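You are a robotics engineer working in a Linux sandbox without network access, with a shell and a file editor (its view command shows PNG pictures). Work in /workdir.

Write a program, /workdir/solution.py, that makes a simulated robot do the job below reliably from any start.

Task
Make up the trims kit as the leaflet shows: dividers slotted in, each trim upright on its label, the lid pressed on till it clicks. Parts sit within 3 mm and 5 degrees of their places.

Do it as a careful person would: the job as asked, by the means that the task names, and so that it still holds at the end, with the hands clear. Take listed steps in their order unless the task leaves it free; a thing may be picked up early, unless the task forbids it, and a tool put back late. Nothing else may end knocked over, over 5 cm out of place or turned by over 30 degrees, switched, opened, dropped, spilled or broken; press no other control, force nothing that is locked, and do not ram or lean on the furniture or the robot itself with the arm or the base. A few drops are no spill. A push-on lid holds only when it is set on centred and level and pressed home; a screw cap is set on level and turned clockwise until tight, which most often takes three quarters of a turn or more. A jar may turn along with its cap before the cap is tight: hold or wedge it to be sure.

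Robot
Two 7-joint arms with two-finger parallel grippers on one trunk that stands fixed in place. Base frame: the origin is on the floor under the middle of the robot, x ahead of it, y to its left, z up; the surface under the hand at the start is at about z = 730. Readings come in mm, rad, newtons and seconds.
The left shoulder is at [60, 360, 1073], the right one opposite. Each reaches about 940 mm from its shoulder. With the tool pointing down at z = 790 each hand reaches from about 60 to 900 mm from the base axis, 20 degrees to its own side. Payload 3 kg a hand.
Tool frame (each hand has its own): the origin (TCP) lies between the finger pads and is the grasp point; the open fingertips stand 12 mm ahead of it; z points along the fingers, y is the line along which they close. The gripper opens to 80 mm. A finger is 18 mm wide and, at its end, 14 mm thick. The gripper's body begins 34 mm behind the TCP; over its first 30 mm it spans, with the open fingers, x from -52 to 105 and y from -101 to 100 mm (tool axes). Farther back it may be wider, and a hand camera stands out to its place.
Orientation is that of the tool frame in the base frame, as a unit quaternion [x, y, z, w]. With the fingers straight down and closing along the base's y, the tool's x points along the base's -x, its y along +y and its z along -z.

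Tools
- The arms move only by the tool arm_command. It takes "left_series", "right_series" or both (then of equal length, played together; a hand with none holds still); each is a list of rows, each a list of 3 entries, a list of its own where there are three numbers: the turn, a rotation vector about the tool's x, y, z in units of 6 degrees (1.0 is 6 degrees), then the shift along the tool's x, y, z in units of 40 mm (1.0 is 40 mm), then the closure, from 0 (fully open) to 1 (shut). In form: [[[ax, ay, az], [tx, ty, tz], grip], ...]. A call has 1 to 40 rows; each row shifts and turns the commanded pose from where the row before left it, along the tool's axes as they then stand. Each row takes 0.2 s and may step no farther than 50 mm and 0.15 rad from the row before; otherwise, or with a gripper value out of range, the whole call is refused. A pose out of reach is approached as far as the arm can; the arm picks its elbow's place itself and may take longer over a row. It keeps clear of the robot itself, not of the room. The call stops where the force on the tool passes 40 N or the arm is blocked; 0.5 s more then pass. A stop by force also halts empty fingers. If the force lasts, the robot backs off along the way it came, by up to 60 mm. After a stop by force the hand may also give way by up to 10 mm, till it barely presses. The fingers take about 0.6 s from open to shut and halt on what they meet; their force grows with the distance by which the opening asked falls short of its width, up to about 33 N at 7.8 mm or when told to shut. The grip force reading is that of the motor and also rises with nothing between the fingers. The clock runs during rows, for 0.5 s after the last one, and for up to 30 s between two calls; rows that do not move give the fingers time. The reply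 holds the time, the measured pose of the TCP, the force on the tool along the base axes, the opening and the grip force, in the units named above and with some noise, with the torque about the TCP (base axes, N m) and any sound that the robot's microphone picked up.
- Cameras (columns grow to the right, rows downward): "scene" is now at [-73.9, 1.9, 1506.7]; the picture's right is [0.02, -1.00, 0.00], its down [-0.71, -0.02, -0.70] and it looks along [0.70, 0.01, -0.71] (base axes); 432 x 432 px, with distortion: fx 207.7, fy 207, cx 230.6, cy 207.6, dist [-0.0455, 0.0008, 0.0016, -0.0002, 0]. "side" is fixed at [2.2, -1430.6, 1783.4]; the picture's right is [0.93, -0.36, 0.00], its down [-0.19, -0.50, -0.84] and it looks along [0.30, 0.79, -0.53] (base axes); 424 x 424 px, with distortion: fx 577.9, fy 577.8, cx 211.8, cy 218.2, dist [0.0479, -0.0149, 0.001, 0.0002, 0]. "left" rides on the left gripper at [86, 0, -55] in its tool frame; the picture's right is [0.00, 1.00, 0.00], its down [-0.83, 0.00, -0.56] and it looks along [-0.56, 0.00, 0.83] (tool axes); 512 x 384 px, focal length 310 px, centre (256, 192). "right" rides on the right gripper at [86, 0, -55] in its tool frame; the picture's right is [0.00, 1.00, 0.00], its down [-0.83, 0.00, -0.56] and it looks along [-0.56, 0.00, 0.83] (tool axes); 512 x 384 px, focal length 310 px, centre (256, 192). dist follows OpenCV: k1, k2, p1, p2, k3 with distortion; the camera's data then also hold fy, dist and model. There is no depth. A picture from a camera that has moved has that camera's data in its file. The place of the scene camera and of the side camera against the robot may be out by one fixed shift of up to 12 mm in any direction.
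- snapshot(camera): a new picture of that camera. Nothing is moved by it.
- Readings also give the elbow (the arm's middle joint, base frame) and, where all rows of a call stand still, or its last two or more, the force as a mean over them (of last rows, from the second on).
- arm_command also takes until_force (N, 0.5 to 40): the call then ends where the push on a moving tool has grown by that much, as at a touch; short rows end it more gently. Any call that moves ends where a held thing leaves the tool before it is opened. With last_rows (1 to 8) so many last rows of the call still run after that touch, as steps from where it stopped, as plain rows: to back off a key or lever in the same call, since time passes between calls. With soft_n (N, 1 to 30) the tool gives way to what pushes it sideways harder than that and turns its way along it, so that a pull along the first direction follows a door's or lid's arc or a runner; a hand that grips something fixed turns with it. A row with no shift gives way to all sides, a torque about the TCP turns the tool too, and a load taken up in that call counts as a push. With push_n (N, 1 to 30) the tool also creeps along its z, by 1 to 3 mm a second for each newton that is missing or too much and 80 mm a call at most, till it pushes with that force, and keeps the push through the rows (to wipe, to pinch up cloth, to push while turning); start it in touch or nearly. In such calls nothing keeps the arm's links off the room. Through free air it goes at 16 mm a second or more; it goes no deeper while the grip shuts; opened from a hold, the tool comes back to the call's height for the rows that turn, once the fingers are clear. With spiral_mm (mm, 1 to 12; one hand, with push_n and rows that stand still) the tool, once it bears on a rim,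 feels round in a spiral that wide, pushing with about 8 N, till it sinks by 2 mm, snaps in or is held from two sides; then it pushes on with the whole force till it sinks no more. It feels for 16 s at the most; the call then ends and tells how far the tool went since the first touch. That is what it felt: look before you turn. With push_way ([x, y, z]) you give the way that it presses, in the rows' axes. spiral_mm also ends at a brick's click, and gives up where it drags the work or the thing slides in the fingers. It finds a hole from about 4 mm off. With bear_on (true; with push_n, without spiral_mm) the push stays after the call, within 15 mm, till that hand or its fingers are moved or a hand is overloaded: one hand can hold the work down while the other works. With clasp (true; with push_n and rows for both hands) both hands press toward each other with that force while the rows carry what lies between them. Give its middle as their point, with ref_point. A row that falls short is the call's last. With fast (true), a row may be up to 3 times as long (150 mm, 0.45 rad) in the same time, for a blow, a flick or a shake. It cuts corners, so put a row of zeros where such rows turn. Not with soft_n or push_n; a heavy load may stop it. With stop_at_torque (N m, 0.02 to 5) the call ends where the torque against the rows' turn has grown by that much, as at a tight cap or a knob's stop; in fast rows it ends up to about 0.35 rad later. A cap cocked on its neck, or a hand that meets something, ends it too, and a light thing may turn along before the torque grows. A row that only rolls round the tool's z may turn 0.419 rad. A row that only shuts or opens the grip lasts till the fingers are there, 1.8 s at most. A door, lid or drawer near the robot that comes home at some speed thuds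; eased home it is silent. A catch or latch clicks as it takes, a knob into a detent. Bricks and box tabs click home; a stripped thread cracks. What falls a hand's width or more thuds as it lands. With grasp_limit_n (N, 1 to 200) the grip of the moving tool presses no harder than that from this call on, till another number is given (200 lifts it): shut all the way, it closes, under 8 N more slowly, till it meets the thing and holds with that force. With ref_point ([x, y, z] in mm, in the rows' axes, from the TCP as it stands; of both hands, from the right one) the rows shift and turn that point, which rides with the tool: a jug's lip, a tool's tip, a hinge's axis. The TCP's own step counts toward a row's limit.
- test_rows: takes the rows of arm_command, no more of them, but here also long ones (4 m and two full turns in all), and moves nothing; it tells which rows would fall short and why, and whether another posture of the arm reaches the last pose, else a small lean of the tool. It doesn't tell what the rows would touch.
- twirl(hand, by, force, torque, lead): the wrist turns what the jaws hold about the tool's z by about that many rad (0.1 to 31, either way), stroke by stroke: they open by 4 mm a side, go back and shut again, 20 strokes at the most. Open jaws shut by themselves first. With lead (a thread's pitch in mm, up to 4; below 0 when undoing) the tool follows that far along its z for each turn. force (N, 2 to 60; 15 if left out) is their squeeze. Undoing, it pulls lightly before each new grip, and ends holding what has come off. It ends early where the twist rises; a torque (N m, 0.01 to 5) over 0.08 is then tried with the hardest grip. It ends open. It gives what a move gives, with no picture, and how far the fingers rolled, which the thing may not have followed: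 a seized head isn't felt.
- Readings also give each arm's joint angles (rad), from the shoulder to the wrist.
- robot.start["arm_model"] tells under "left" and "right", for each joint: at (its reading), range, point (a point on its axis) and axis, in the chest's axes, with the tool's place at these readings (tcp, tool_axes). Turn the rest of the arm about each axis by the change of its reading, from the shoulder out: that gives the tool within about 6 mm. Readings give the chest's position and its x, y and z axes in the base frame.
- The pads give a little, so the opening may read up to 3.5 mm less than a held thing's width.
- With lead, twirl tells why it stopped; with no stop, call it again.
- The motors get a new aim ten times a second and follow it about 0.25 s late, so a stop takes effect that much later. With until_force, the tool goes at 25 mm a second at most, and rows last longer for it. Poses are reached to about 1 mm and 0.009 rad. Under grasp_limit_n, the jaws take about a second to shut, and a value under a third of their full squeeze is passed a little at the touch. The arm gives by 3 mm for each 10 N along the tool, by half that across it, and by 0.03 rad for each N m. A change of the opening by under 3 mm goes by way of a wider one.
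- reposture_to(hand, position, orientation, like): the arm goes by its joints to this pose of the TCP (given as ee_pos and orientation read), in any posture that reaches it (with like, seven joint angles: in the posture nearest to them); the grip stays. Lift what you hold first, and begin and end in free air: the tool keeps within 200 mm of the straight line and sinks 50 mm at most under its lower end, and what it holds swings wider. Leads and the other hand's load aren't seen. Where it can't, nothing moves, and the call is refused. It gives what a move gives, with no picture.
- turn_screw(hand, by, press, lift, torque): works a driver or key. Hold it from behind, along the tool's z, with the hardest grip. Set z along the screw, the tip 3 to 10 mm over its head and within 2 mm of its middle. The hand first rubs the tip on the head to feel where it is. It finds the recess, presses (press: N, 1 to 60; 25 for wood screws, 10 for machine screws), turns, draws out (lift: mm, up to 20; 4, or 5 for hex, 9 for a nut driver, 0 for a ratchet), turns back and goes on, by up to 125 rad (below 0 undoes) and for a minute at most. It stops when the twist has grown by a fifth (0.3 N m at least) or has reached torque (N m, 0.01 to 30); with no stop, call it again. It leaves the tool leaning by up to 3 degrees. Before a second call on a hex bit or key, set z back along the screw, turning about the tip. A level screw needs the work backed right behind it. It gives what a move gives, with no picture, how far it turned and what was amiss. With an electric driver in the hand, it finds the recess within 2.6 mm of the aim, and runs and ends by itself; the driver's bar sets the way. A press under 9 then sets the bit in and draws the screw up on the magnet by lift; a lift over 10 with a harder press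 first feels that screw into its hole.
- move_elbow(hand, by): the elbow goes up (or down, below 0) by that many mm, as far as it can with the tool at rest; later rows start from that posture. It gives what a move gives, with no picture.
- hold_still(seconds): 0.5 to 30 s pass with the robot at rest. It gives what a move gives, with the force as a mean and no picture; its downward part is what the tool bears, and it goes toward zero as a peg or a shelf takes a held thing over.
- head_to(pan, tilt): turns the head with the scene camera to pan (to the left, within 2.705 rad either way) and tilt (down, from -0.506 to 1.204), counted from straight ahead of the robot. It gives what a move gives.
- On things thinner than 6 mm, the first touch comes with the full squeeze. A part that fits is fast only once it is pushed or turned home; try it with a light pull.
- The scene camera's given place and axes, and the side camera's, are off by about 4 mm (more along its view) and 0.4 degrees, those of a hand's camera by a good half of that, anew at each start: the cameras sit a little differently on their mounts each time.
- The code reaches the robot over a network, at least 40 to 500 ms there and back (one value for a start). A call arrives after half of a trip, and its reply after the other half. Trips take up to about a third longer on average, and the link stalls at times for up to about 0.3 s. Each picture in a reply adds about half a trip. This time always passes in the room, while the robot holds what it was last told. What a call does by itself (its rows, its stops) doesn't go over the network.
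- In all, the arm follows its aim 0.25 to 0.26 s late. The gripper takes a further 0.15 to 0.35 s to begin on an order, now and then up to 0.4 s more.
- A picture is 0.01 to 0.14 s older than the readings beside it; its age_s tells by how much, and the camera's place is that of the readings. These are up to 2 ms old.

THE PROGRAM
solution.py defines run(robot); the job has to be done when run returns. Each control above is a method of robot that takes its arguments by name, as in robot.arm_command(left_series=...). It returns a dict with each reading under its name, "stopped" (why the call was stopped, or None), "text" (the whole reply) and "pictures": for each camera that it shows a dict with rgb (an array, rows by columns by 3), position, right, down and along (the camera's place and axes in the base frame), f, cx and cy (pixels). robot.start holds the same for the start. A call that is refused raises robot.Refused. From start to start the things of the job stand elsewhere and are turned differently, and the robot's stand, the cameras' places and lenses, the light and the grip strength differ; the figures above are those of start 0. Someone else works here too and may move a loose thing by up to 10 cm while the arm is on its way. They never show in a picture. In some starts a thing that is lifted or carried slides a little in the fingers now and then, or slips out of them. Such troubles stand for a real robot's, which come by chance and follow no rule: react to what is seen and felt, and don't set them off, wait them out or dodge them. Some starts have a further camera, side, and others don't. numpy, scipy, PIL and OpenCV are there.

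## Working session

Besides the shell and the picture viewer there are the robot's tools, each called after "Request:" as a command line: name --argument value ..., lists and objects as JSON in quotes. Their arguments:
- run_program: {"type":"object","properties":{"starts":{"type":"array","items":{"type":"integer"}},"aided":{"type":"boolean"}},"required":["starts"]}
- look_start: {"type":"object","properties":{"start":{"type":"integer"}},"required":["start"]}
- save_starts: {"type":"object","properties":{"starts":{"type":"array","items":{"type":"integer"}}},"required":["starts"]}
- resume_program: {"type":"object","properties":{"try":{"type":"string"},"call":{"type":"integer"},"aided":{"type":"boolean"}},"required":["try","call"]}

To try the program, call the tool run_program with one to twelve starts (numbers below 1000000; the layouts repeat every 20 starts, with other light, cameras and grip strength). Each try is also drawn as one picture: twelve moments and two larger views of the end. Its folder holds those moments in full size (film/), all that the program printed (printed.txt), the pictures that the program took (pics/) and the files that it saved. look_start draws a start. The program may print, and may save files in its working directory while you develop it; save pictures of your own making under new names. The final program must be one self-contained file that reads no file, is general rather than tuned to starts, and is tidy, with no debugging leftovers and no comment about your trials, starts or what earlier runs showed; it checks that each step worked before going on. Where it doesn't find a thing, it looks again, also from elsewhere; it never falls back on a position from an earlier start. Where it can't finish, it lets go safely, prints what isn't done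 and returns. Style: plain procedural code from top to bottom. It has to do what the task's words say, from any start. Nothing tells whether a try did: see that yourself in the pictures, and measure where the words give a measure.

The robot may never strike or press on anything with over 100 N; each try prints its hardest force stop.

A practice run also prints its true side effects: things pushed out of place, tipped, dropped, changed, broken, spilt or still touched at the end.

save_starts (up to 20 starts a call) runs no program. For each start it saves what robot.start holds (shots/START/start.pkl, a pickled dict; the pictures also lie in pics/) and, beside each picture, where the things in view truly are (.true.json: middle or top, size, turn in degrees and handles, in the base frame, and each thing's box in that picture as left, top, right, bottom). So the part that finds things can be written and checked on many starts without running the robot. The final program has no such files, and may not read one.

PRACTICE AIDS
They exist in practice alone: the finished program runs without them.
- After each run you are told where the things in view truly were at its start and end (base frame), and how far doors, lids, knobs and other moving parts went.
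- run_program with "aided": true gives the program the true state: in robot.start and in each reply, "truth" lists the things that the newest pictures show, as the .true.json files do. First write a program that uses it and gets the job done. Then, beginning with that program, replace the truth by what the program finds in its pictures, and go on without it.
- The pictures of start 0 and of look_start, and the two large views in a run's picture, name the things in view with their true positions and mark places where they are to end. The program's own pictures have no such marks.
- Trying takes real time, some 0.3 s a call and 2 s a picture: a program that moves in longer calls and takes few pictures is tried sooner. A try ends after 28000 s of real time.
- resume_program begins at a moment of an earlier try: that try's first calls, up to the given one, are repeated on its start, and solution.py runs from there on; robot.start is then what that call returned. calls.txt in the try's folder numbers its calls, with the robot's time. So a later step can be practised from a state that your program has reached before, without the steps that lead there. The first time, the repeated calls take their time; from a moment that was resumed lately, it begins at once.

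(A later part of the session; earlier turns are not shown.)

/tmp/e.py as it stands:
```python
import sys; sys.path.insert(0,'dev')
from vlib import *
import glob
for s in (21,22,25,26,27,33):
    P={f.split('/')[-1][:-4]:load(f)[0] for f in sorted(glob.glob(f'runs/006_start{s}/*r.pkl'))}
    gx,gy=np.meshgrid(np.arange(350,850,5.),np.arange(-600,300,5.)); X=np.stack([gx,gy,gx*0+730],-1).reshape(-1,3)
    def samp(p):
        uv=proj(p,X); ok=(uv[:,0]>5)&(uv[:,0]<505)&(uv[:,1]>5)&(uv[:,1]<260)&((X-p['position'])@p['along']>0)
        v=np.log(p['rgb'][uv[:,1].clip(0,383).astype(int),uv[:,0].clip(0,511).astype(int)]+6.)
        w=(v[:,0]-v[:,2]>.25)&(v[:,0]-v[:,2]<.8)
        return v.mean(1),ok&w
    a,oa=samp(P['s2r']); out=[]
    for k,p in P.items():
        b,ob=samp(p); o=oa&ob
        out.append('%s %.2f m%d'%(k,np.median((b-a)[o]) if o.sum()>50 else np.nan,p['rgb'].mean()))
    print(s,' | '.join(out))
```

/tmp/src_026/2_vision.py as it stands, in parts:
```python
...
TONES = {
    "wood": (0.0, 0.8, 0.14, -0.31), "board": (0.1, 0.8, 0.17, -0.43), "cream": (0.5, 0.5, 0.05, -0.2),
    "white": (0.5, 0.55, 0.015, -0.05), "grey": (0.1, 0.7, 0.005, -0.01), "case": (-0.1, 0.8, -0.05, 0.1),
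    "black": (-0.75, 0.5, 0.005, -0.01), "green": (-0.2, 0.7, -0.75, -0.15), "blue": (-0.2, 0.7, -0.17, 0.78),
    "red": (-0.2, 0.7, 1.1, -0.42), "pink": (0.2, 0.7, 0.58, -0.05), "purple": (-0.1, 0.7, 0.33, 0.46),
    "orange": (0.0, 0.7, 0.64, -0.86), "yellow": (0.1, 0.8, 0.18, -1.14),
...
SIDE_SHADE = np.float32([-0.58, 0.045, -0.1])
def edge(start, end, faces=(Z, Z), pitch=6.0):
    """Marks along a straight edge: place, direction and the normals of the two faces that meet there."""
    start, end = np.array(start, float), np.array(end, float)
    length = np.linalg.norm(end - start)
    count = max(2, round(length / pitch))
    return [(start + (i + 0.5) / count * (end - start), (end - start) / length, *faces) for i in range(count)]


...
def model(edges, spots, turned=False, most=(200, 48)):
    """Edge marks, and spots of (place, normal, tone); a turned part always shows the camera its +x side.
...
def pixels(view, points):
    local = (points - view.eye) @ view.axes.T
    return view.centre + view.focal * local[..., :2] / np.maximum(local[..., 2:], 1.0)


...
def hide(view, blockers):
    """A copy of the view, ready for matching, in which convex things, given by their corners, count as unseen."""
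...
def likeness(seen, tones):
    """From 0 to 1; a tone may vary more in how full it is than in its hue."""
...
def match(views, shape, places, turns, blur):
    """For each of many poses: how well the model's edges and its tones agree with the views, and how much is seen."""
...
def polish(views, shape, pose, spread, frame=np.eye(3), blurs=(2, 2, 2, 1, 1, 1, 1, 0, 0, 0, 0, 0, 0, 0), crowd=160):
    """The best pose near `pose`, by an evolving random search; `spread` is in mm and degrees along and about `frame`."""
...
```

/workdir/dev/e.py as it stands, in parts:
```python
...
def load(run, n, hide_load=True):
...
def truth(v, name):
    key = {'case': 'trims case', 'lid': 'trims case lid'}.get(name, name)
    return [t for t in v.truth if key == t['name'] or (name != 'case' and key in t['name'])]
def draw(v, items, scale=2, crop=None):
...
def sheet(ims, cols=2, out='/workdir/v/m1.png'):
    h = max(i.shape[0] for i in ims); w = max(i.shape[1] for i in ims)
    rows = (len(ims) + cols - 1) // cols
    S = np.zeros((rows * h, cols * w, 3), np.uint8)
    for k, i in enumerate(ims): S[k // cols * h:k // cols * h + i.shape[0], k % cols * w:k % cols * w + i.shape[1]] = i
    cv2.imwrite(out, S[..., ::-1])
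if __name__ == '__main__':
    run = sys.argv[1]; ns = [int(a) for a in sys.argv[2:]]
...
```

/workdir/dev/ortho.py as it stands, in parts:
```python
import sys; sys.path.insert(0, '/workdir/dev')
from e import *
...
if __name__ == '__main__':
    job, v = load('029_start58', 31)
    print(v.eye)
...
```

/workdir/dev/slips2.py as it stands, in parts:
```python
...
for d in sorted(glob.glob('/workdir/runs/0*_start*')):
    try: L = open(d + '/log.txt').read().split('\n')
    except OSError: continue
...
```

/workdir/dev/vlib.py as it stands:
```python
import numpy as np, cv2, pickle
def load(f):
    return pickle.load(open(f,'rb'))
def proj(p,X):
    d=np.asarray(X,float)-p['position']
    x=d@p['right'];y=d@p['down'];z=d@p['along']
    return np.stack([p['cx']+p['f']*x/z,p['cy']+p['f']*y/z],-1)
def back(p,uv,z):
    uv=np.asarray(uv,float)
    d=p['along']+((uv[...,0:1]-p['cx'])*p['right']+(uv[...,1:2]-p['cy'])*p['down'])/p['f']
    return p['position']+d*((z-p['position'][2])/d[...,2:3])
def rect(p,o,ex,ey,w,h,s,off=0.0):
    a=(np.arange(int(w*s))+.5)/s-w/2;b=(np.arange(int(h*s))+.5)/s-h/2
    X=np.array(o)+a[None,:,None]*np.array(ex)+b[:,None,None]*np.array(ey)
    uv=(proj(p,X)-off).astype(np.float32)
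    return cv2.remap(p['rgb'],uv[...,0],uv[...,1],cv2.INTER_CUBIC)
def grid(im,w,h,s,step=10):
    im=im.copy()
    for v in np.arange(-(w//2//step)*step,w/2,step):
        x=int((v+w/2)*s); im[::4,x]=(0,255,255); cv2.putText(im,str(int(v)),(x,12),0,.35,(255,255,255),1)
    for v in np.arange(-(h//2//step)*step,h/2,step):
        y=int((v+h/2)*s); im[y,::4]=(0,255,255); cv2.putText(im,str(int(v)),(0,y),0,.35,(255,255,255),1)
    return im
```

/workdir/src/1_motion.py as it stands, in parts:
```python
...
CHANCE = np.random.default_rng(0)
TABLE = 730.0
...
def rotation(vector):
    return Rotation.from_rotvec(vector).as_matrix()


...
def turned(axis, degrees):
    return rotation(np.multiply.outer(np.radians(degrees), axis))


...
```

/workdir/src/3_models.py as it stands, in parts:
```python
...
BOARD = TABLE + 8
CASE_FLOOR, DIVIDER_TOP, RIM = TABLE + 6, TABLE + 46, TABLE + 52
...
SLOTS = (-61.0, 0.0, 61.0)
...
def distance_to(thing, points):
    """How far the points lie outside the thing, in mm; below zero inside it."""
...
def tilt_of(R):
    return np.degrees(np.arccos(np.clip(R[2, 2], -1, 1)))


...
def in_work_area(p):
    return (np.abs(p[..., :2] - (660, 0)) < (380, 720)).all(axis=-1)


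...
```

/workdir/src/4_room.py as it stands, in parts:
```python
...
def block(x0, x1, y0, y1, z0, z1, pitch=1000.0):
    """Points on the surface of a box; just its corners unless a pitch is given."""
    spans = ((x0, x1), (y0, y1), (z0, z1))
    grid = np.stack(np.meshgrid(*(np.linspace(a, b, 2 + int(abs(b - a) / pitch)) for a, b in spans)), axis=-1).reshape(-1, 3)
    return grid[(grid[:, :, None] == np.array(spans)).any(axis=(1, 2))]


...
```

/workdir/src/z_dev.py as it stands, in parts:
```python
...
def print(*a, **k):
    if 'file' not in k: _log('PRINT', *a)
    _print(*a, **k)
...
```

View /workdir/v/m1.png

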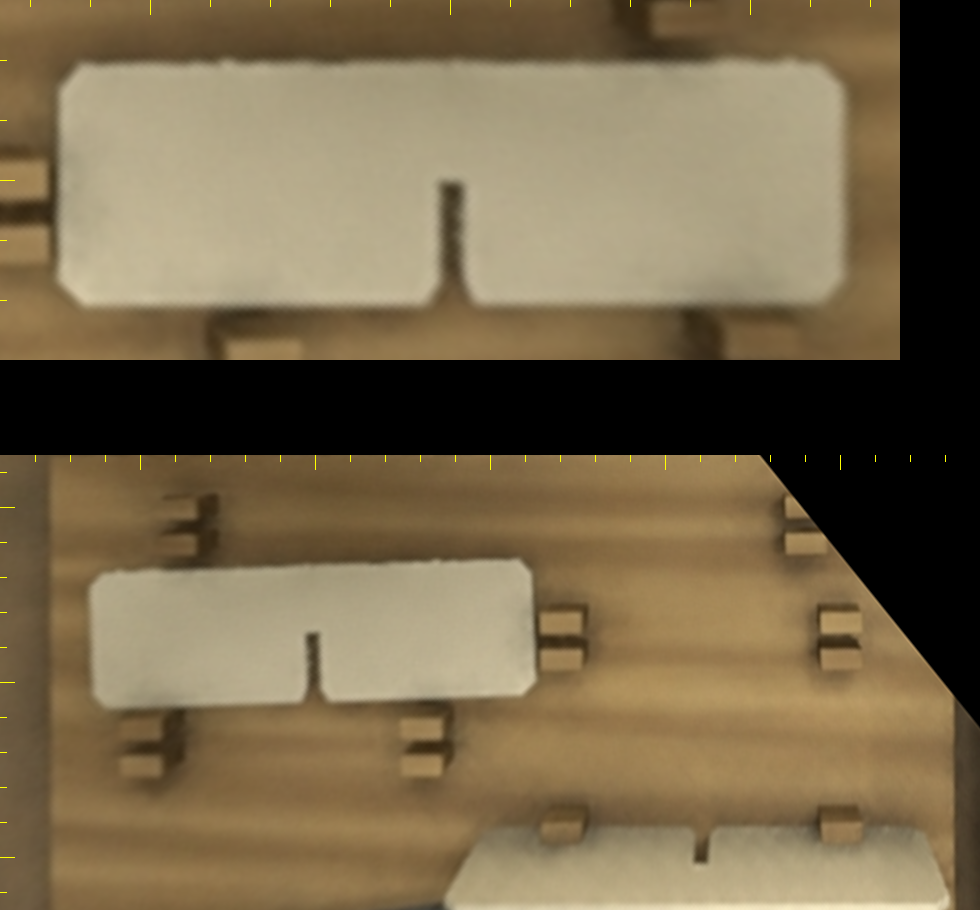

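```bash
cd /workdir; cat > dev/fallen.py <<'E'
import sys, re, time; sys.path.insert(0, '/workdir/dev')
from e import *
def divider_face(half_length, notches, notch_side):
    edges, spots = [], []
    for face in (Y, -Y):
        for side in (1, -1):
            edges += edge(1.5 * face + (4 - half_length, 0, 20 * side), 1.5 * face + (half_length - 4, 0, 20 * side), (face, side * Z), half_length / 9)
            edges += edge(1.5 * face + (side * half_length, 0, -16), 1.5 * face + (side * half_length, 0, 16), (face, side * X), 3.5)
            for x in notches:
                edges += edge(1.5 * face + (x + 1.8 * side, 0, 2 * notch_side), 1.5 * face + (x + 1.8 * side, 0, 16 * notch_side), (face, face), 3)
        spots += [(1.5 * face + (x, 0, z), face, "cream") for x in np.linspace(6 - half_length, half_length - 6, 10) for z in (-14, 0, 14)]
    return model(edges, spots)

def find_fallen(job, divider, views, count=30000, leads=10):
    shape = divider.face
    others = [one for one in job.dividers if one is not divider and one.p is not None and not one.lost]
    def own(places, turns):
        points = places[:, None] + shape.points[shape.count:shape.count + 30] @ turns.transpose(0, 2, 1)
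        return np.all([(distance_to(one, points) < 6).mean(axis=1) < 0.5 for one in others] + [in_work_area(places)], axis=0)
    found = []
    for view in views:
        lit = view.tones[..., :3] - CHANCE.random(view.tones.shape[:2], np.float32)[..., None] * SIDE_SHADE
        rows, columns = np.nonzero(likeness(lit, TONES["cream"]) * view.tones[..., 3] > np.maximum(0.35, likeness(view.tones, TONES["wood"])))
        if len(rows) < 50: continue
        pick = CHANCE.integers(len(rows), size=count)
        rays = np.c_[(np.c_[columns, rows][pick] - view.centre) / view.focal, np.ones(count)] @ view.axes
        tilts = CHANCE.choice([0, 90, 90], count) + CHANCE.choice([5, 45], count) * CHANCE.uniform(-1, 1, count)
        slopes = CHANCE.choice([4, 28], count) * CHANCE.uniform(-1, 1, count)
        turns = Rotation.from_euler("xyz", np.c_[tilts, slopes, CHANCE.uniform(-180, 180, count)], degrees=True).as_matrix()
        arms = (turns @ (CHANCE.uniform(-1, 1, (count, 3)) * divider.half)[..., None])[..., 0]
        levels = CHANCE.choice([TABLE, BOARD, DIVIDER_TOP - 4], count) + np.abs(turns[:, 2]) @ divider.half + arms[:, 2]
        places = view.eye + rays * ((levels - view.eye[2]) / np.minimum(rays[:, 2], -1e-3))[:, None] - arms
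        for some, sketch, keep in (([view], shape.sketch.sketch, 2000), (views, shape, 100)):
            edges, tones, share = match(some, sketch, places, turns, 3)
            worth = (edges + 0.1) * tones * np.minimum(1, share / 0.3)
            best = np.argsort(-worth)[:keep]
            best = best[own(places[best], turns[best])]
            worth, places, turns = worth[best], places[best], turns[best]
        found += zip(worth, places, turns)
    starts = []
    for _, p, R in sorted(found, key=lambda lead: -lead[0]):
        if len(starts) < leads and sum(np.linalg.norm(p - q) < 25 for q, _ in starts) < 4:
            starts.append((p, R))
    fits = [polish(views, shape, (p, R), (8, 6, 6, 15, 5, 5), R, (3,) * 4 + (2,) * 4 + (1,) * 4) for p, R in starts]
    fits = [fit for fit in fits if own(fit.p[None], fit.R[None])[0]]
    if not fits: return None
    fit = max(fits, key=lambda fit: fit.quality)
    fits = [polish(views, shape, (fit.p, R), (2, 2, 2, 5, 1.5, 1.5), R, (1,) * 4 + (0,) * 10) for R in (fit.R, fit.R @ turned(X, 180))]
    fits.sort(key=lambda fit: -fit.merit)
    return fits

def cases():
    yield '029_start58', [29, 30, 31], 2
    yield '029_start63', [24, 25, 26], 0
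    for d in sorted(glob.glob('/workdir/runs/030_*')):
        L = open(d + '/log.txt').read()
        for m in re.finditer(r'DROPPED (\d).*?VIEWS (\d+) (\d+)', L, re.S):
            yield d.split('/')[-1], list(range(int(m.group(2)), int(m.group(3)) + 1)), int(m.group(1))
if __name__ == '__main__':
    ims = []
    for run, ns, i in cases():
        loaded = [load(run, n) for n in ns]
        job, views = loaded[-1][0], [v for _, v in loaded]
        d = job.dividers[i]
        d.face = divider_face(121, SLOTS, 1) if i == 0 else divider_face(65, (0,), -1)
        T = [t for v in views for t in truth(v, d.name)]
        # dividers dropped earlier: their true places are not known to the program
        for k, o in enumerate(job.dividers):
            if k < i and not o.home: o.lost = True
        t0 = time.time(); fits = find_fallen(job, d, views)
        if not fits: print(run, ns, 'none'); continue
        f = fits[0]; t = min(T, key=lambda t: np.linalg.norm(f.p - t['centre']))
        print(run, ns[0], i, '%.1fs e%.2f t%.2f s%.2f flip %.3f' % (time.time() - t0, f.edges, f.tones, f.share, f.merit - fits[1].merit), 'err', f.p - t['centre'], 'tilt %.0f true %d' % (tilt_of(f.R), t['tilt']), 'yaw err %.1f' % ((np.degrees(np.arctan2(f.R[1, 0], f.R[0, 0])) - t['yaw'] + 90) % 180 - 90))
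        v = views[1]; c = pixels(v, f.p).clip((100, 80), (412, 304))
        ims.append(draw(v, [(d.face, f.p, f.R, (255, 0, 0))], 1.25, (c[0] - 100, c[1] - 80, c[0] + 100, c[1] + 80)))
    sheet(ims, 5)
E
python3 dev/fallen.py
```

```text
029_start58 29 2 2.2s e1.12 t0.74 s2.13 flip 0.123 err [0.4 0.  1.4] tilt 90 true 90 yaw err -0.2
029_start63 24 0 2.8s e0.81 t0.50 s1.79 flip 0.204 err [0.2 0.2 0.3] tilt 38 true 37 yaw err 0.4
030_start0 14 0 2.5s e0.42 t0.52 s0.32 flip 0.056 err [ 175.4 -263.4  -28.7] tilt 14 true 13 yaw err 49.9
030_start0 18 1 2.2s e0.90 t0.69 s2.06 flip 0.108 err [-0.2 -0.2  0.6] tilt 91 true 90 yaw err 0.3
030_start0 22 2 2.1s e0.91 t0.64 s1.92 flip 0.059 err [ 0.9 -0.2  0.9] tilt 84 true 84 yaw err -0.2
030_start0 26 3 2.1s e0.89 t0.64 s1.79 flip 0.106 err [-0.8 -1.5  1.3] tilt 84 true 84 yaw err 0.4
030_start1 16 1 2.2s e0.36 t0.68 s1.27 flip 0.037 err [65.4  7.  28.2] tilt 163 true 0 yaw err -0.8
030_start10 17 1 2.2s e0.96 t0.75 s1.74 flip 0.151 err [-0.3 -0.3  0.6] tilt 90 true 91 yaw err 0.3
030_start10 21 2 2.1s e1.23 t0.73 s1.92 flip 0.141 err [0.3 0.5 2. ] tilt 90 true 90 yaw err -0.6
030_start10 25 3 2.1s e1.19 t0.71 s1.84 flip 0.157 err [0.2 0.6 1.9] tilt 90 true 90 yaw err -0.6
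030_start2 16 1 2.1s e0.81 t0.53 s1.40 flip 0.069 err [ 0.1 -0.1  1.2] tilt 0 true 0 yaw err -0.1
030_start2 20 2 2.2s e1.08 t0.61 s2.08 flip 0.125 err [-0.3  0.7  2.2] tilt 89 true 90 yaw err -0.2
030_start2 36 3 2.5s e1.21 t0.65 s2.08 flip 0.132 err [ 0.5 -0.2  3.2] tilt 90 true 90 yaw err 0.2
030_start5 16 1 3.2s e0.42 t0.65 s1.05 flip 0.002 err [ 37.9 -12.   19.6] tilt 156 true 0 yaw err 13.8
030_start5 20 2 2.6s e0.99 t0.65 s2.12 flip 0.130 err [-0.7  0.2  2.2] tilt 70 true 69 yaw err 0.3
030_start5 24 3 2.2s e0.87 t0.60 s1.91 flip 0.124 err [0.5 0.4 2. ] tilt 91 true 90 yaw err -0.3
030_start6 18 1 2.4s e0.74 t0.67 s1.70 flip 0.126 err [ 0.6 -0.2  2.2] tilt 92 true 91 yaw err -0.6
030_start6 22 2 2.4s e0.85 t0.65 s2.13 flip 0.071 err [ 0.8 -0.8  4.8] tilt 92 true 90 yaw err 0.4
030_start6 26 3 2.3s e0.92 t0.66 s1.77 flip 0.059 err [ 1.3 -0.4  4. ] tilt 91 true 90 yaw err 0.1
030_start7 14 0 2.5s e0.31 t0.68 s1.09 flip 0.006 err [  59.8 -308.9   -8.7] tilt 167 true 0 yaw err -4.4
030_start8 14 0 2.6s e0.42 t0.62 s0.57 flip 0.096 err [ 144.9 -199.4  -16.5] tilt 29 true 18 yaw err 52.9
030_start8 18 1 2.3s e0.37 t0.81 s1.13 flip 0.002 err [57.  -2.6 19.2] tilt 163 true 0 yaw err -4.8
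030_start8 22 2 2.3s e0.81 t0.69 s1.82 flip 0.142 err [-0.2 -0.7  2.6] tilt 101 true 101 yaw err -0.3
030_start8 26 3 2.3s e1.22 t0.67 s1.73 flip 0.157 err [-0.  -0.2  2.6] tilt 91 true 90 yaw err 0.3
030_start9 16 1 2.8s e0.51 t0.59 s0.87 flip 0.005 err [140.9 -74.3  24.5] tilt 44 true 0 yaw err 53.5
030_start9 20 2 2.4s e0.53 t0.74 s1.91 flip 0.083 err [ 0.4 -0.5 -1.7] tilt 88 true 90 yaw err -1.0
030_start9 25 3 2.1s e0.72 t0.73 s1.98 flip 0.077 err [ 0.7 -0.2 -2.9] tilt 89 true 90 yaw err -0.7
```

View /workdir/v/m1.png

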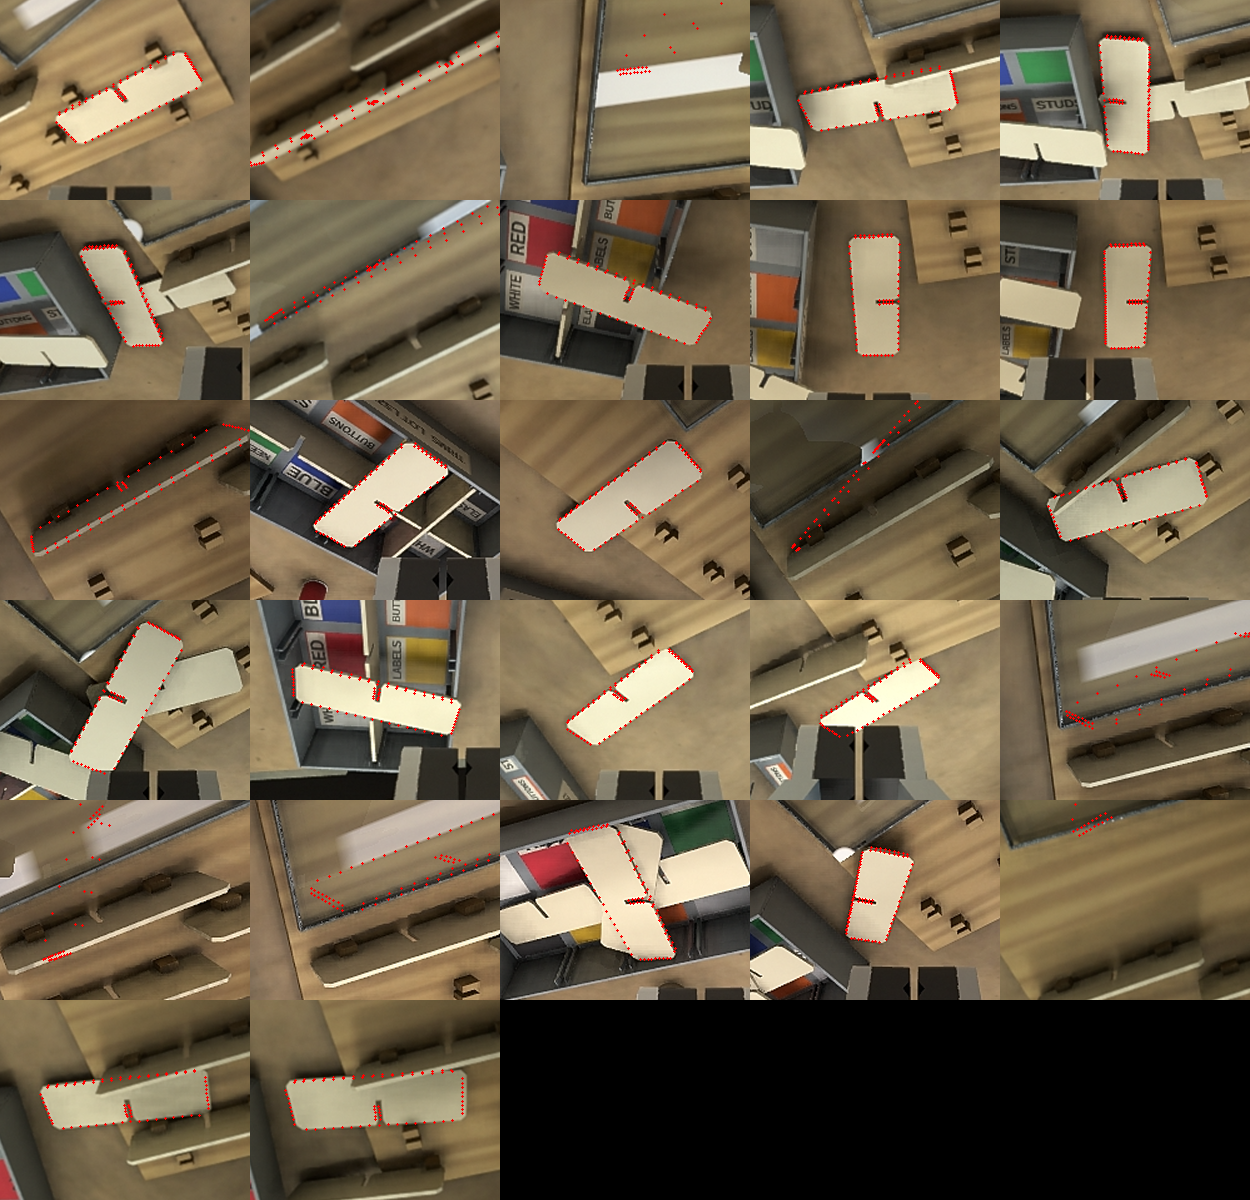

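```bash
cd /workdir; python3 - <<'E'
import sys; sys.path.insert(0,'dev')
from e import *
ims=[]
for run,n in (('030_start0',14),('030_start8',14),('030_start5',16),('030_start9',16)):
    for k in range(3):
        d = pickle.load(open(f'/workdir/runs/{run}/v{n+k:03d}.pkl', 'rb')); ims.append(cv2.resize(cv2.imdecode(d['jpg'], 1),None,fx=0.8,fy=0.8))
sheet(ims,3)
E
```

```text
(no output)
```

View /workdir/v/m1.png

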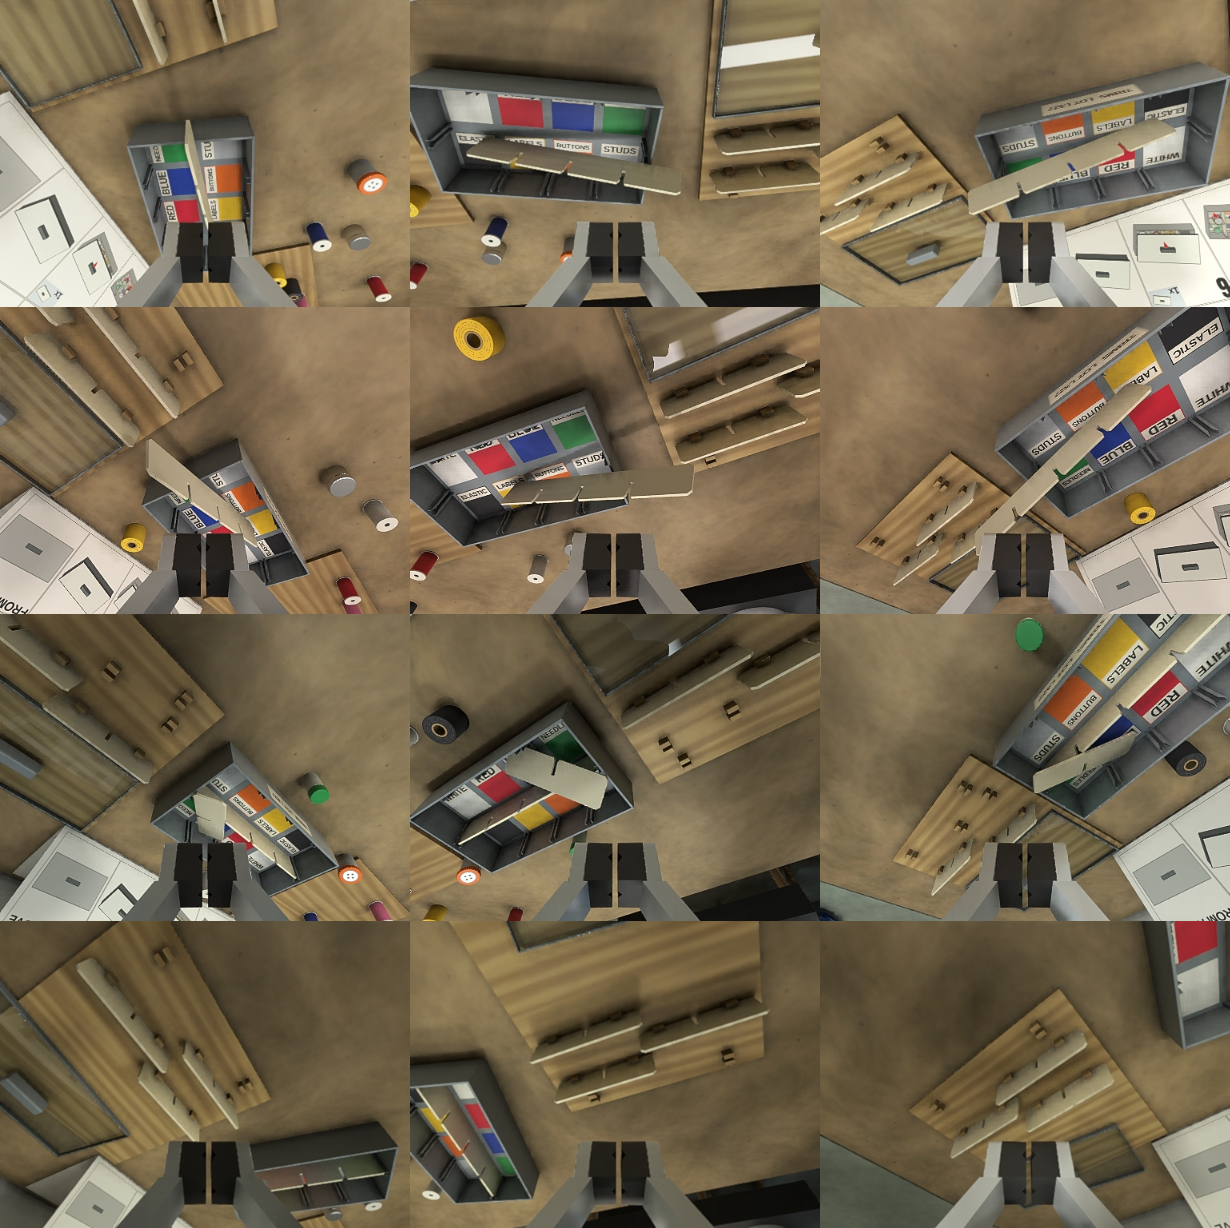

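```bash
cd /workdir; python3 - <<'E'
s=open('dev/fallen.py').read()
i=s.index("        lit = view.tones"); j=s.index("        for some, sketch, keep")
s=s[:i]+'''        field = view.edges[2] / 4096
        rows, columns = np.nonzero(np.hypot(field[..., 0], field[..., 1]) > 0.4)
        spots, normal = np.c_[columns, rows], np.arctan2(field[rows, columns, 1], field[rows, columns, 0]) / 2
        ends = [sight_to(view, spots + step * np.c_[-np.sin(normal), np.cos(normal)], TABLE + 25) for step in (0, 3)]
        cream = cv2.dilate(likeness(view.tones - np.r_[SIDE_SHADE, 0] * 0.3, TONES["cream"]), np.ones((5, 5)))[rows, columns]
        wanted = np.flatnonzero(in_work_area(ends[0]) & (distance_to(job.leaflet, ends[0]) > 10) & (cream > 0.2))
        pick = CHANCE.choice(wanted, count)
        rays, way = ends[0][pick] - view.eye, ends[1][pick] - ends[0][pick]
        way = way / np.linalg.norm(way, axis=1)[:, None] + rays / rays[:, 2:] * (CHANCE.choice([0.05, 0.5], count) * CHANCE.uniform(-1, 1, count))[:, None]
        tilts = CHANCE.choice([0, 90, -90], count) + CHANCE.choice([5, 45], count) * CHANCE.uniform(-1, 1, count)
        angles = np.c_[np.radians(tilts), -np.arctan(way[:, 2] / np.hypot(way[:, 0], way[:, 1])), np.arctan2(way[:, 1], way[:, 0])]
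        turns = Rotation.from_euler("xyz", angles).as_matrix()
        arms = turns[..., 0] * CHANCE.uniform(-1, 1, (count, 1)) * divider.half[0] + 20 * turns[..., 2]
        levels = CHANCE.choice([TABLE, BOARD, BOARD, DIVIDER_TOP - 4], count) + np.abs(turns[:, 2]) @ divider.half + arms[:, 2]
        places = view.eye + rays * ((levels - view.eye[2]) / rays[:, 2])[:, None] - arms
'''+s[j:]
s=s.replace("def find_fallen",'''def sight_to(view, spots, level):
    rays = np.c_[(spots - view.centre) / view.focal, np.ones(len(spots))] @ view.axes
    return view.eye + rays * (level - view.eye[2]) / np.minimum(rays[:, 2:], -1e-3)

def find_fallen''')
s=s.replace("        if not fits: print","        if run[4:] in ('start1','start7'): continue\n        if not fits: print")
open('dev/fallen.py','w').write(s)
E
python3 dev/fallen.py
```

```text
029_start58 29 2 2.7s e1.12 t0.74 s2.13 flip 0.123 err [0.4 0.  1.4] tilt 90 true 90 yaw err -0.2
029_start63 24 0 2.8s e0.81 t0.50 s1.79 flip 0.204 err [0.2 0.2 0.3] tilt 38 true 37 yaw err 0.4
030_start0 14 0 2.9s e0.61 t0.48 s1.56 flip 0.111 err [-0.2 -0.7  0.1] tilt 13 true 13 yaw err -0.0
030_start0 18 1 2.3s e0.90 t0.69 s2.06 flip 0.109 err [-0.2 -0.2  0.6] tilt 90 true 90 yaw err 0.3
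030_start0 22 2 2.3s e0.37 t0.67 s1.73 flip 0.023 err [ 46.4 -36.5 -17.4] tilt 25 true 7 yaw err 0.1
030_start0 26 3 2.3s e0.38 t0.71 s1.87 flip 0.009 err [ 53.9 -48.8  -1.3] tilt 28 true 0 yaw err -1.8
030_start10 17 1 2.4s e0.96 t0.75 s1.74 flip 0.152 err [-0.3 -0.3  0.6] tilt 90 true 91 yaw err 0.3
030_start10 21 2 2.2s e1.23 t0.73 s1.92 flip 0.143 err [0.3 0.5 2. ] tilt 90 true 90 yaw err -0.6
030_start10 25 3 2.3s e1.19 t0.71 s1.84 flip 0.158 err [0.2 0.6 1.9] tilt 90 true 90 yaw err -0.6
030_start2 16 1 2.3s e0.81 t0.53 s1.40 flip 0.069 err [ 0.1 -0.1  1.2] tilt 0 true 0 yaw err -0.1
030_start2 20 2 2.2s e1.08 t0.61 s2.08 flip 0.126 err [-0.3  0.7  2.2] tilt 89 true 90 yaw err -0.1
030_start2 36 3 2.3s e1.21 t0.65 s2.08 flip 0.132 err [ 0.5 -0.2  3.2] tilt 90 true 90 yaw err 0.2Traceback (most recent call last):
  File "/workdir/dev/fallen.py", line 78, in <module>
    t0 = time.time(); fits = find_fallen(job, d, views)
                             ~~~~~~~~~~~^^^^^^^^^^^^^^^
  File "/workdir/dev/fallen.py", line 31, in find_fallen
    wanted = np.flatnonzero(in_work_area(ends[0]) & (distance_to(job.leaflet, ends[0]) > 10) & (cream > 0.2))
                                                     ~~~~~~~~~~~^^^^^^^^^^^^^^^^^^^^^^
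  File "<string>", line 448, in distance_to
TypeError: unsupported operand type(s) for -: 'float' and 'NoneType'
```

```bash
cd /workdir; cat > dev/fallen2.py <<'E'
import sys, re, time; sys.path.insert(0, '/workdir/dev')
from e import *
import fallen
from fallen import divider_face, sight_to, cases
P = dict(count=30000, keep=3000, leads=12, blur=3, hide=1, thr=0.4, near=250, same=3, cream=0.2)
for a in sys.argv[1:]: k, v = a.split('='); P[k] = eval(v)
def find_fallen(job, divider, views):
    shape, count = divider.face, P['count']
    others = [one for one in job.dividers if one is not divider and one.p is not None and not one.lost]
    hulls = [one.p + block(*np.outer(one.half + 3, (-1, 1)).ravel()) @ one.R.T for one in others]
    bare = [hide(view, hulls) for view in views]
    def own(places, turns):
        points = places[:, None] + shape.points[shape.count:shape.count + 30] @ turns.transpose(0, 2, 1)
        return np.all([(distance_to(one, points) < 6).mean(axis=1) < 0.5 for one in others] + [in_work_area(places)], axis=0)
    found = []
    for view in bare:
        field = view.edges[2] / 4096
        rows, columns = np.nonzero(np.hypot(field[..., 0], field[..., 1]) > P['thr'])
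        spots, normal = np.c_[columns, rows], np.arctan2(field[rows, columns, 1], field[rows, columns, 0]) / 2
        ends = [sight_to(view, spots + step * np.c_[-np.sin(normal), np.cos(normal)], TABLE + 25) for step in (0, 3)]
        cream = cv2.dilate(likeness(view.tones - np.r_[SIDE_SHADE, 0] * 0.3, TONES["cream"]), np.ones((5, 5)))[rows, columns]
        wanted = np.flatnonzero(in_work_area(ends[0]) & (np.linalg.norm(ends[0] - divider.p, axis=1) < P['near']) & (cream > P['cream']))
        pick = CHANCE.choice(wanted, count)
        rays, way = ends[0][pick] - view.eye, ends[1][pick] - ends[0][pick]
        way = way / np.linalg.norm(way, axis=1)[:, None] + rays / rays[:, 2:] * (CHANCE.choice([0.05, 0.5], count) * CHANCE.uniform(-1, 1, count))[:, None]
        tilts = CHANCE.choice([0, 90, -90], count) + CHANCE.choice([5, 45], count) * CHANCE.uniform(-1, 1, count)
        angles = np.c_[np.radians(tilts), -np.arctan(way[:, 2] / np.hypot(way[:, 0], way[:, 1])), np.arctan2(way[:, 1], way[:, 0])]
        turns = Rotation.from_euler("xyz", angles).as_matrix()
        arms = turns[..., 0] * CHANCE.uniform(-1, 1, (count, 1)) * divider.half[0] + 20 * turns[..., 2]
        levels = CHANCE.choice([TABLE, BOARD, BOARD, DIVIDER_TOP - 4], count) + np.abs(turns[:, 2]) @ divider.half + arms[:, 2]
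        places = view.eye + rays * ((levels - view.eye[2]) / rays[:, 2])[:, None] - arms
        V = bare if P['hide'] else views
        for some, sketch, keep, blur in (([view], shape.sketch.sketch, P['keep'], P.get('b1', 3)), (V, shape, 100, P['blur'])):
            edges, tones, share = match(some, sketch, places, turns, blur)
            worth = (edges + P.get('e0', 0.1)) * tones * np.minimum(1, share / 0.3)
            best = np.argsort(-worth)[:keep]
            best = best[own(places[best], turns[best])]
            worth, places, turns = worth[best], places[best], turns[best]
        found += zip(worth, places, turns)
    starts = []
    for _, p, R in sorted(found, key=lambda lead: -lead[0]):
        if len(starts) < P['leads'] and sum(np.linalg.norm(p - q) < 30 for q, _ in starts) < P['same']:
            starts.append((p, R))
    fits = [polish(views, shape, (p, R), (8, 6, 6, 15, 5, 5), R, (3,) * 4 + (2,) * 4 + (1,) * 4, 120) for p, R in starts]
    good = [own(fit.p[None], fit.R[None])[0] for fit in fits]
    fit = max(zip(fits, good), key=lambda f: f[0].quality * f[1])[0]
    hits = [i for i, f in enumerate(fits) if np.linalg.norm(f.p - fit.p) < 4]
    fits = [polish(views, shape, (fit.p, R), (2, 2, 2, 5, 1.5, 1.5), R, (1,) * 4 + (0,) * 10) for R in (fit.R, fit.R @ turned(X, 180))]
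    fits.sort(key=lambda fit: -fit.merit)
    return fits, hits
out = []; t0 = time.time()
for run, ns, i in cases():
    if run[4:] in ('start1', 'start7'): continue
    loaded = [load(run, n) for n in ns]
    job, views = loaded[-1][0], [v for _, v in loaded]
    d = job.dividers[i]
    d.face = divider_face(121, SLOTS, 1) if i == 0 else divider_face(65, (0,), -1)
    T = [t for v in views for t in truth(v, d.name)]
    for k, o in enumerate(job.dividers):
        if k < i and not o.home: o.lost = True
    fits, hits = find_fallen(job, d, views)
    f = fits[0]; t = min(T, key=lambda t: np.linalg.norm(f.p - t['centre']))
    ok = np.linalg.norm(f.p - t['centre']) < 7
    out.append('%s:%d %s e%.2f' % (run[9:], ns[0], ('%d@%d' % (len(hits), hits[0])) if ok else 'MISS', f.edges))
print(sys.argv[1:], sum('MISS' in o for o in out), '%.0fs' % (time.time() - t0), ' | '.join(out))
E
python3 dev/fallen2.py & python3 dev/fallen2.py hide=0; wait;  python3 dev/fallen2.py blur=2 b1=2 count=60000 & python3 dev/fallen2.py e0=-0.05; wait
```

```text
[] 5 132s 58:29 3@0 e1.12 | 63:24 3@1 e0.81 | 0:14 MISS e0.29 | 0:18 3@0 e0.90 | 0:22 1@5 e0.91 | 0:26 2@8 e0.89 | 10:17 3@0 e0.96 | 10:21 3@0 e1.23 | 10:25 3@0 e1.19 | 2:16 2@0 e0.81 | 2:20 3@0 e1.08 | 2:36 3@0 e1.21 | 5:16 MISS e0.39 | 5:20 3@8 e0.99 | 5:24 MISS e0.50 | 6:18 3@0 e0.74 | 6:22 3@0 e0.85 | 6:26 3@0 e0.92 | 8:14 MISS e0.50 | 8:18 MISS e0.68 | 8:22 3@1 e0.81 | 8:26 1@0 e1.22 | 9:16 1@8 e0.52 | 9:20 3@0 e0.53 | 9:25 3@0 e0.72
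['hide=0'] 6 132s 58:29 3@0 e1.12 | 63:24 MISS e0.46 | 0:14 MISS e0.29 | 0:18 3@0 e0.90 | 0:22 1@3 e0.91 | 0:26 2@8 e0.89 | 10:17 3@0 e0.96 | 10:21 3@0 e1.23 | 10:25 3@0 e1.19 | 2:16 2@1 e0.81 | 2:20 3@0 e1.08 | 2:36 3@0 e1.21 | 5:16 MISS e0.55 | 5:20 3@2 e0.99 | 5:24 MISS e0.50 | 6:18 3@0 e0.74 | 6:22 3@0 e0.85 | 6:26 3@0 e0.92 | 8:14 MISS e0.50 | 8:18 MISS e0.68 | 8:22 3@1 e0.81 | 8:26 1@0 e1.22 | 9:16 1@9 e0.52 | 9:20 3@0 e0.53 | 9:25 3@0 e0.72
['e0=-0.05'] 5 159s 58:29 3@0 e1.12 | 63:24 2@6 e0.81 | 0:14 MISS e0.29 | 0:18 3@0 e0.90 | 0:22 1@3 e0.91 | 0:26 1@8 e0.89 | 10:17 3@0 e0.96 | 10:21 3@0 e1.23 | 10:25 3@0 e1.19 | 2:16 2@0 e0.81 | 2:20 3@0 e1.08 | 2:36 3@0 e1.21 | 5:16 MISS e0.47 | 5:20 3@9 e0.99 | 5:24 MISS e0.49 | 6:18 3@0 e0.74 | 6:22 3@0 e0.85 | 6:26 3@0 e0.92 | 8:14 MISS e0.46 | 8:18 MISS e0.68 | 8:22 3@1 e0.81 | 8:26 2@0 e1.22 | 9:16 1@7 e0.52 | 9:20 3@0 e0.53 | 9:25 3@0 e0.72Traceback (most recent call last):
  File "/workdir/dev/fallen2.py", line 61, in <module>
    fits, hits = find_fallen(job, d, views)
                 ~~~~~~~~~~~^^^^^^^^^^^^^^^
  File "/workdir/dev/fallen2.py", line 34, in find_fallen
    edges, tones, share = match(some, sketch, places, turns, blur)
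                          ~~~~~^^^^^^^^^^^^^^^^^^^^^^^^^^^^^^^^^^^
  File "<string>", line 291, in match
cv2.error: OpenCV(4.12.0) /io/opencv/modules/imgproc/src/imgwarp.cpp:1713: error: (-215:Assertion failed) dst.cols < SHRT_MAX && dst.rows < SHRT_MAX && src.cols < SHRT_MAX && src.rows < SHRT_MAX in function 'remap'
```

```bash
cd /workdir; cat > dev/fallen2.py <<'E'
import sys, re, time; sys.path.insert(0, '/workdir/dev')
from e import *
from fallen import divider_face, sight_to, cases
P = dict(count=30000, keep=1000, leads=4, thr=0.4, near=250, cream=0.2, e0=0.0, kids=8, rounds=18, shrink=0.82)
for a in sys.argv[1:]: k, v = a.split('='); P[k] = eval(v)
def find_fallen(job, divider, views):
    shape, count = divider.face, P['count']
    others = [one for one in job.dividers if one is not divider and one.p is not None and not one.lost]
    bare = [hide(view, [one.p + block(*np.outer(one.half + 3, (-1, 1)).ravel()) @ one.R.T for one in others]) for view in views]
    def worth(views, shape, places, turns, blur):
        edges, tones, share = match(views, shape, places, turns, blur)
        return (edges + P['e0']) * tones * np.minimum(1, share / (0.3 * len(views)))
    found = []
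    for view in bare:
        field = view.edges[2] / 4096
        rows, columns = np.nonzero(np.hypot(field[..., 0], field[..., 1]) > P['thr'])
        spots, normal = np.c_[columns, rows], np.arctan2(field[rows, columns, 1], field[rows, columns, 0]) / 2
        ends = [sight_to(view, spots + step * np.c_[-np.sin(normal), np.cos(normal)], TABLE + 25) for step in (0, 3)]
        cream = cv2.dilate(likeness(view.tones - np.r_[SIDE_SHADE, 0] * 0.3, TONES["cream"]), np.ones((5, 5)))[rows, columns]
        wanted = np.flatnonzero(in_work_area(ends[0]) & (np.linalg.norm(ends[0] - divider.p, axis=1) < P['near']) & (cream > P['cream']))
        pick = CHANCE.choice(wanted, count)
        rays, way = ends[0][pick] - view.eye, ends[1][pick] - ends[0][pick]
        way = way / np.linalg.norm(way, axis=1)[:, None] + rays / rays[:, 2:] * (CHANCE.choice([0.05, 0.5], count) * CHANCE.uniform(-1, 1, count))[:, None]
        tilts = CHANCE.choice([0, 90, -90], count) + CHANCE.choice([5, 45], count) * CHANCE.uniform(-1, 1, count)
        angles = np.c_[np.radians(tilts), -np.arctan(way[:, 2] / np.hypot(way[:, 0], way[:, 1])), np.arctan2(way[:, 1], way[:, 0])]
        turns = Rotation.from_euler("xyz", angles).as_matrix()
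        arms = turns[..., 0] * CHANCE.uniform(-1, 1, (count, 1)) * divider.half[0] + 20 * turns[..., 2]
        levels = CHANCE.choice([TABLE, BOARD, BOARD, DIVIDER_TOP - 4], count) + np.abs(turns[:, 2]) @ divider.half + arms[:, 2]
        places = view.eye + rays * ((levels - view.eye[2]) / rays[:, 2])[:, None] - arms
        best = np.argsort(-worth(bare, shape.sketch.sketch, places, turns, 3))[:P['keep']]
        found.append((places[best], turns[best]))
    places, turns = (np.concatenate(column) for column in zip(*found))
    kids = P['kids']
    for k in range(P['rounds']):
        spread = np.array([12, 5, 5, 0.25, 6 / divider.half[0], 6 / divider.half[0]]) * 0.93 ** k
        steps = CHANCE.normal(0, spread, (len(places), kids, 6)) * (CHANCE.random((len(places), kids, 6)) < 0.5)
        steps[:, 0] = 0
        places = (places[:, None] + steps[..., :3] @ turns.transpose(0, 2, 1)).reshape(-1, 3)
        turns = (turns[:, None] @ rotation(steps[..., 3:].reshape(-1, 3)).reshape(-1, kids, 3, 3)).reshape(-1, 3, 3)
        w = worth(bare, shape.sketch.sketch if k < 8 else shape, places, turns, 3 if k < P.get('k2', 8) else 2).reshape(-1, kids)
        best = (np.arange(len(w)) * kids + w.argmax(axis=1))[np.argsort(-w.max(axis=1))[:int(len(w) * P['shrink'])]]
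        places, turns = places[best], turns[best]
    starts = []
    for p, R in zip(places, turns):
        if len(starts) < P['leads'] and all(np.linalg.norm(p - q) > 12 for q, _ in starts):
            starts.append((p, R))
    fits = [polish(views, shape, (p, R @ turned(X, flip)), (3, 2, 2, 6, 2, 2), R, (2,) * 2 + (1,) * 4 + (0,) * 8) for p, R in starts for flip in (0, 180)]
    fit = max(fits, key=lambda f: f.quality)
    return [fit], [int((np.linalg.norm(places - fit.p, axis=1) < 8).sum()), [f is fit for f in fits].index(True) // 2]
out = []; t0 = time.time()
for run, ns, i in cases():
    if run[4:] in ('start1', 'start7') or (run[9:], ns[0]) in (('8', 18), ('5', 24), ('10', 21), ('10', 25), ('2', 20), ('2', 36), ('6', 22), ('6', 26), ('9', 25)): continue
    loaded = [load(run, n) for n in ns]
    job, views = loaded[-1][0], [v for _, v in loaded]
    d = job.dividers[i]
    d.face = divider_face(121, SLOTS, 1) if i == 0 else divider_face(65, (0,), -1)
    T = [t for v in views for t in truth(v, d.name)]
    for k, o in enumerate(job.dividers):
        if k < i and not o.home: o.lost = True
    fits, hits = find_fallen(job, d, views)
    f = fits[0]; t = min(T, key=lambda t: np.linalg.norm(f.p - t['centre']))
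    ok = np.linalg.norm(f.p - t['centre']) < 7 and abs(tilt_of(f.R) - t['tilt']) < 6
    out.append('%s:%d %s e%.2f t%.2f' % (run[9:], ns[0], '%d@%d' % tuple(hits) if ok else 'MISS', f.edges, f.tones))
print(sys.argv[1:], sum('MISS' in o for o in out), '%.0fs' % (time.time() - t0), ' | '.join(out))
E
python3 dev/fallen2.py & python3 dev/fallen2.py k2=3; wait
```

```text
[] 5 255s 58:29 82@0 e1.12 t0.74 | 63:24 24@0 e0.81 t0.50 | 0:14 MISS e0.33 t0.58 | 0:18 4@0 e0.90 t0.69 | 0:22 MISS e0.49 t0.61 | 0:26 1@0 e0.89 t0.64 | 10:17 82@0 e0.96 t0.75 | 2:16 53@1 e0.81 t0.53 | 5:16 MISS e0.40 t0.62 | 5:20 2@0 e0.99 t0.65 | 6:18 82@0 e0.73 t0.67 | 8:14 MISS e0.49 t0.55 | 8:22 9@0 e0.81 t0.69 | 8:26 6@0 e1.22 t0.67 | 9:16 MISS e0.47 t0.48 | 9:20 81@0 e0.53 t0.74
['k2=3'] 2 256s 58:29 82@0 e1.12 t0.74 | 63:24 22@0 e0.81 t0.50 | 0:14 MISS e0.34 t0.57 | 0:18 38@0 e0.90 t0.69 | 0:22 12@0 e0.91 t0.64 | 0:26 51@0 e0.89 t0.64 | 10:17 81@0 e0.96 t0.75 | 2:16 63@1 e0.81 t0.53 | 5:16 MISS e0.46 t0.58 | 5:20 56@0 e0.99 t0.65 | 6:18 82@0 e0.73 t0.67 | 8:14 1@0 e0.76 t0.47 | 8:22 29@0 e0.81 t0.69 | 8:26 39@0 e1.22 t0.67 | 9:16 45@3 e0.52 t0.47 | 9:20 82@0 e0.53 t0.74
```

```bash
cd /workdir; cat > /tmp/dbg.py <<'E'
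import sys; sys.path.insert(0, '/workdir/dev')
from e import *
from fallen import divider_face
for run, n, i, p, yaw, tilt, slope in (('030_start0', 14, 0, (666, -9, 782), -100, 0, -13), ('030_start5', 16, 1, (742, -280, 768), -131, 66, -26), ('030_start5', 16, 1, (742, -280, 768), -131, -66, -26),('030_start5', 16, 1, (742, -280, 768), -131, 66, 26), ('030_start5', 16, 1, (742, -280, 768), -131, -66, 26)):
    L = [load(run, n + k) for k in range(3)]; views = [v for _, v in L]; job = L[-1][0]
    shape = divider_face(121, SLOTS, 1) if i == 0 else divider_face(65, (0,), -1)
    R = Rotation.from_euler('xyz', (tilt, slope, yaw), degrees=True).as_matrix()
    f = polish(views, shape, (np.array(p, float), R), (2, 2, 2, 6, 4, 2), R)
    print(run, f.p, tilt_of(f.R), '%.2f %.2f %.2f' % (f.edges, f.tones, f.share), job.dividers[i].p, [['%.2f' % x[0] for x in match(views, sh, f.p[None], f.R[None], b)] for sh, b in ((shape.sketch.sketch, 3), (shape.sketch.sketch, 2), (shape, 3), (shape, 2))])
E
python3 /tmp/dbg.py
```

```text
030_start0 [665.8  -9.7 782.1] 13.202724561312682 0.61 0.48 1.56 [649.3 -57.7 750. ] [['0.90', '0.51', '1.51'], ['0.76', '0.51', '1.51'], ['0.93', '0.48', '1.56'], ['0.78', '0.48', '1.56']]
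030_start5 [ 741.8 -279.4  771.5] 68.31305915576012 0.80 0.54 1.84 [ 699.6 -337.4  750. ] [['0.74', '0.54', '1.58'], ['0.69', '0.54', '1.58'], ['0.89', '0.54', '1.84'], ['0.84', '0.54', '1.84']]
030_start5 [ 741.2 -278.9  770.5] 108.04132950191931 0.61 0.56 1.79 [ 699.6 -337.4  750. ] [['0.74', '0.59', '1.57'], ['0.66', '0.59', '1.57'], ['0.79', '0.56', '1.79'], ['0.71', '0.56', '1.79']]
030_start5 [ 743.2 -280.2  771. ] 57.0163090551088 0.25 0.35 1.59 [ 699.6 -337.4  750. ] [['0.25', '0.35', '1.53'], ['0.24', '0.35', '1.53'], ['0.33', '0.35', '1.59'], ['0.32', '0.35', '1.59']]
030_start5 [ 740.  -280.7  767. ] 72.29293405119441 0.11 0.34 1.76 [ 699.6 -337.4  750. ] [['0.13', '0.34', '1.84'], ['0.15', '0.34', '1.84'], ['0.15', '0.34', '1.76'], ['0.12', '0.34', '1.76']]
```

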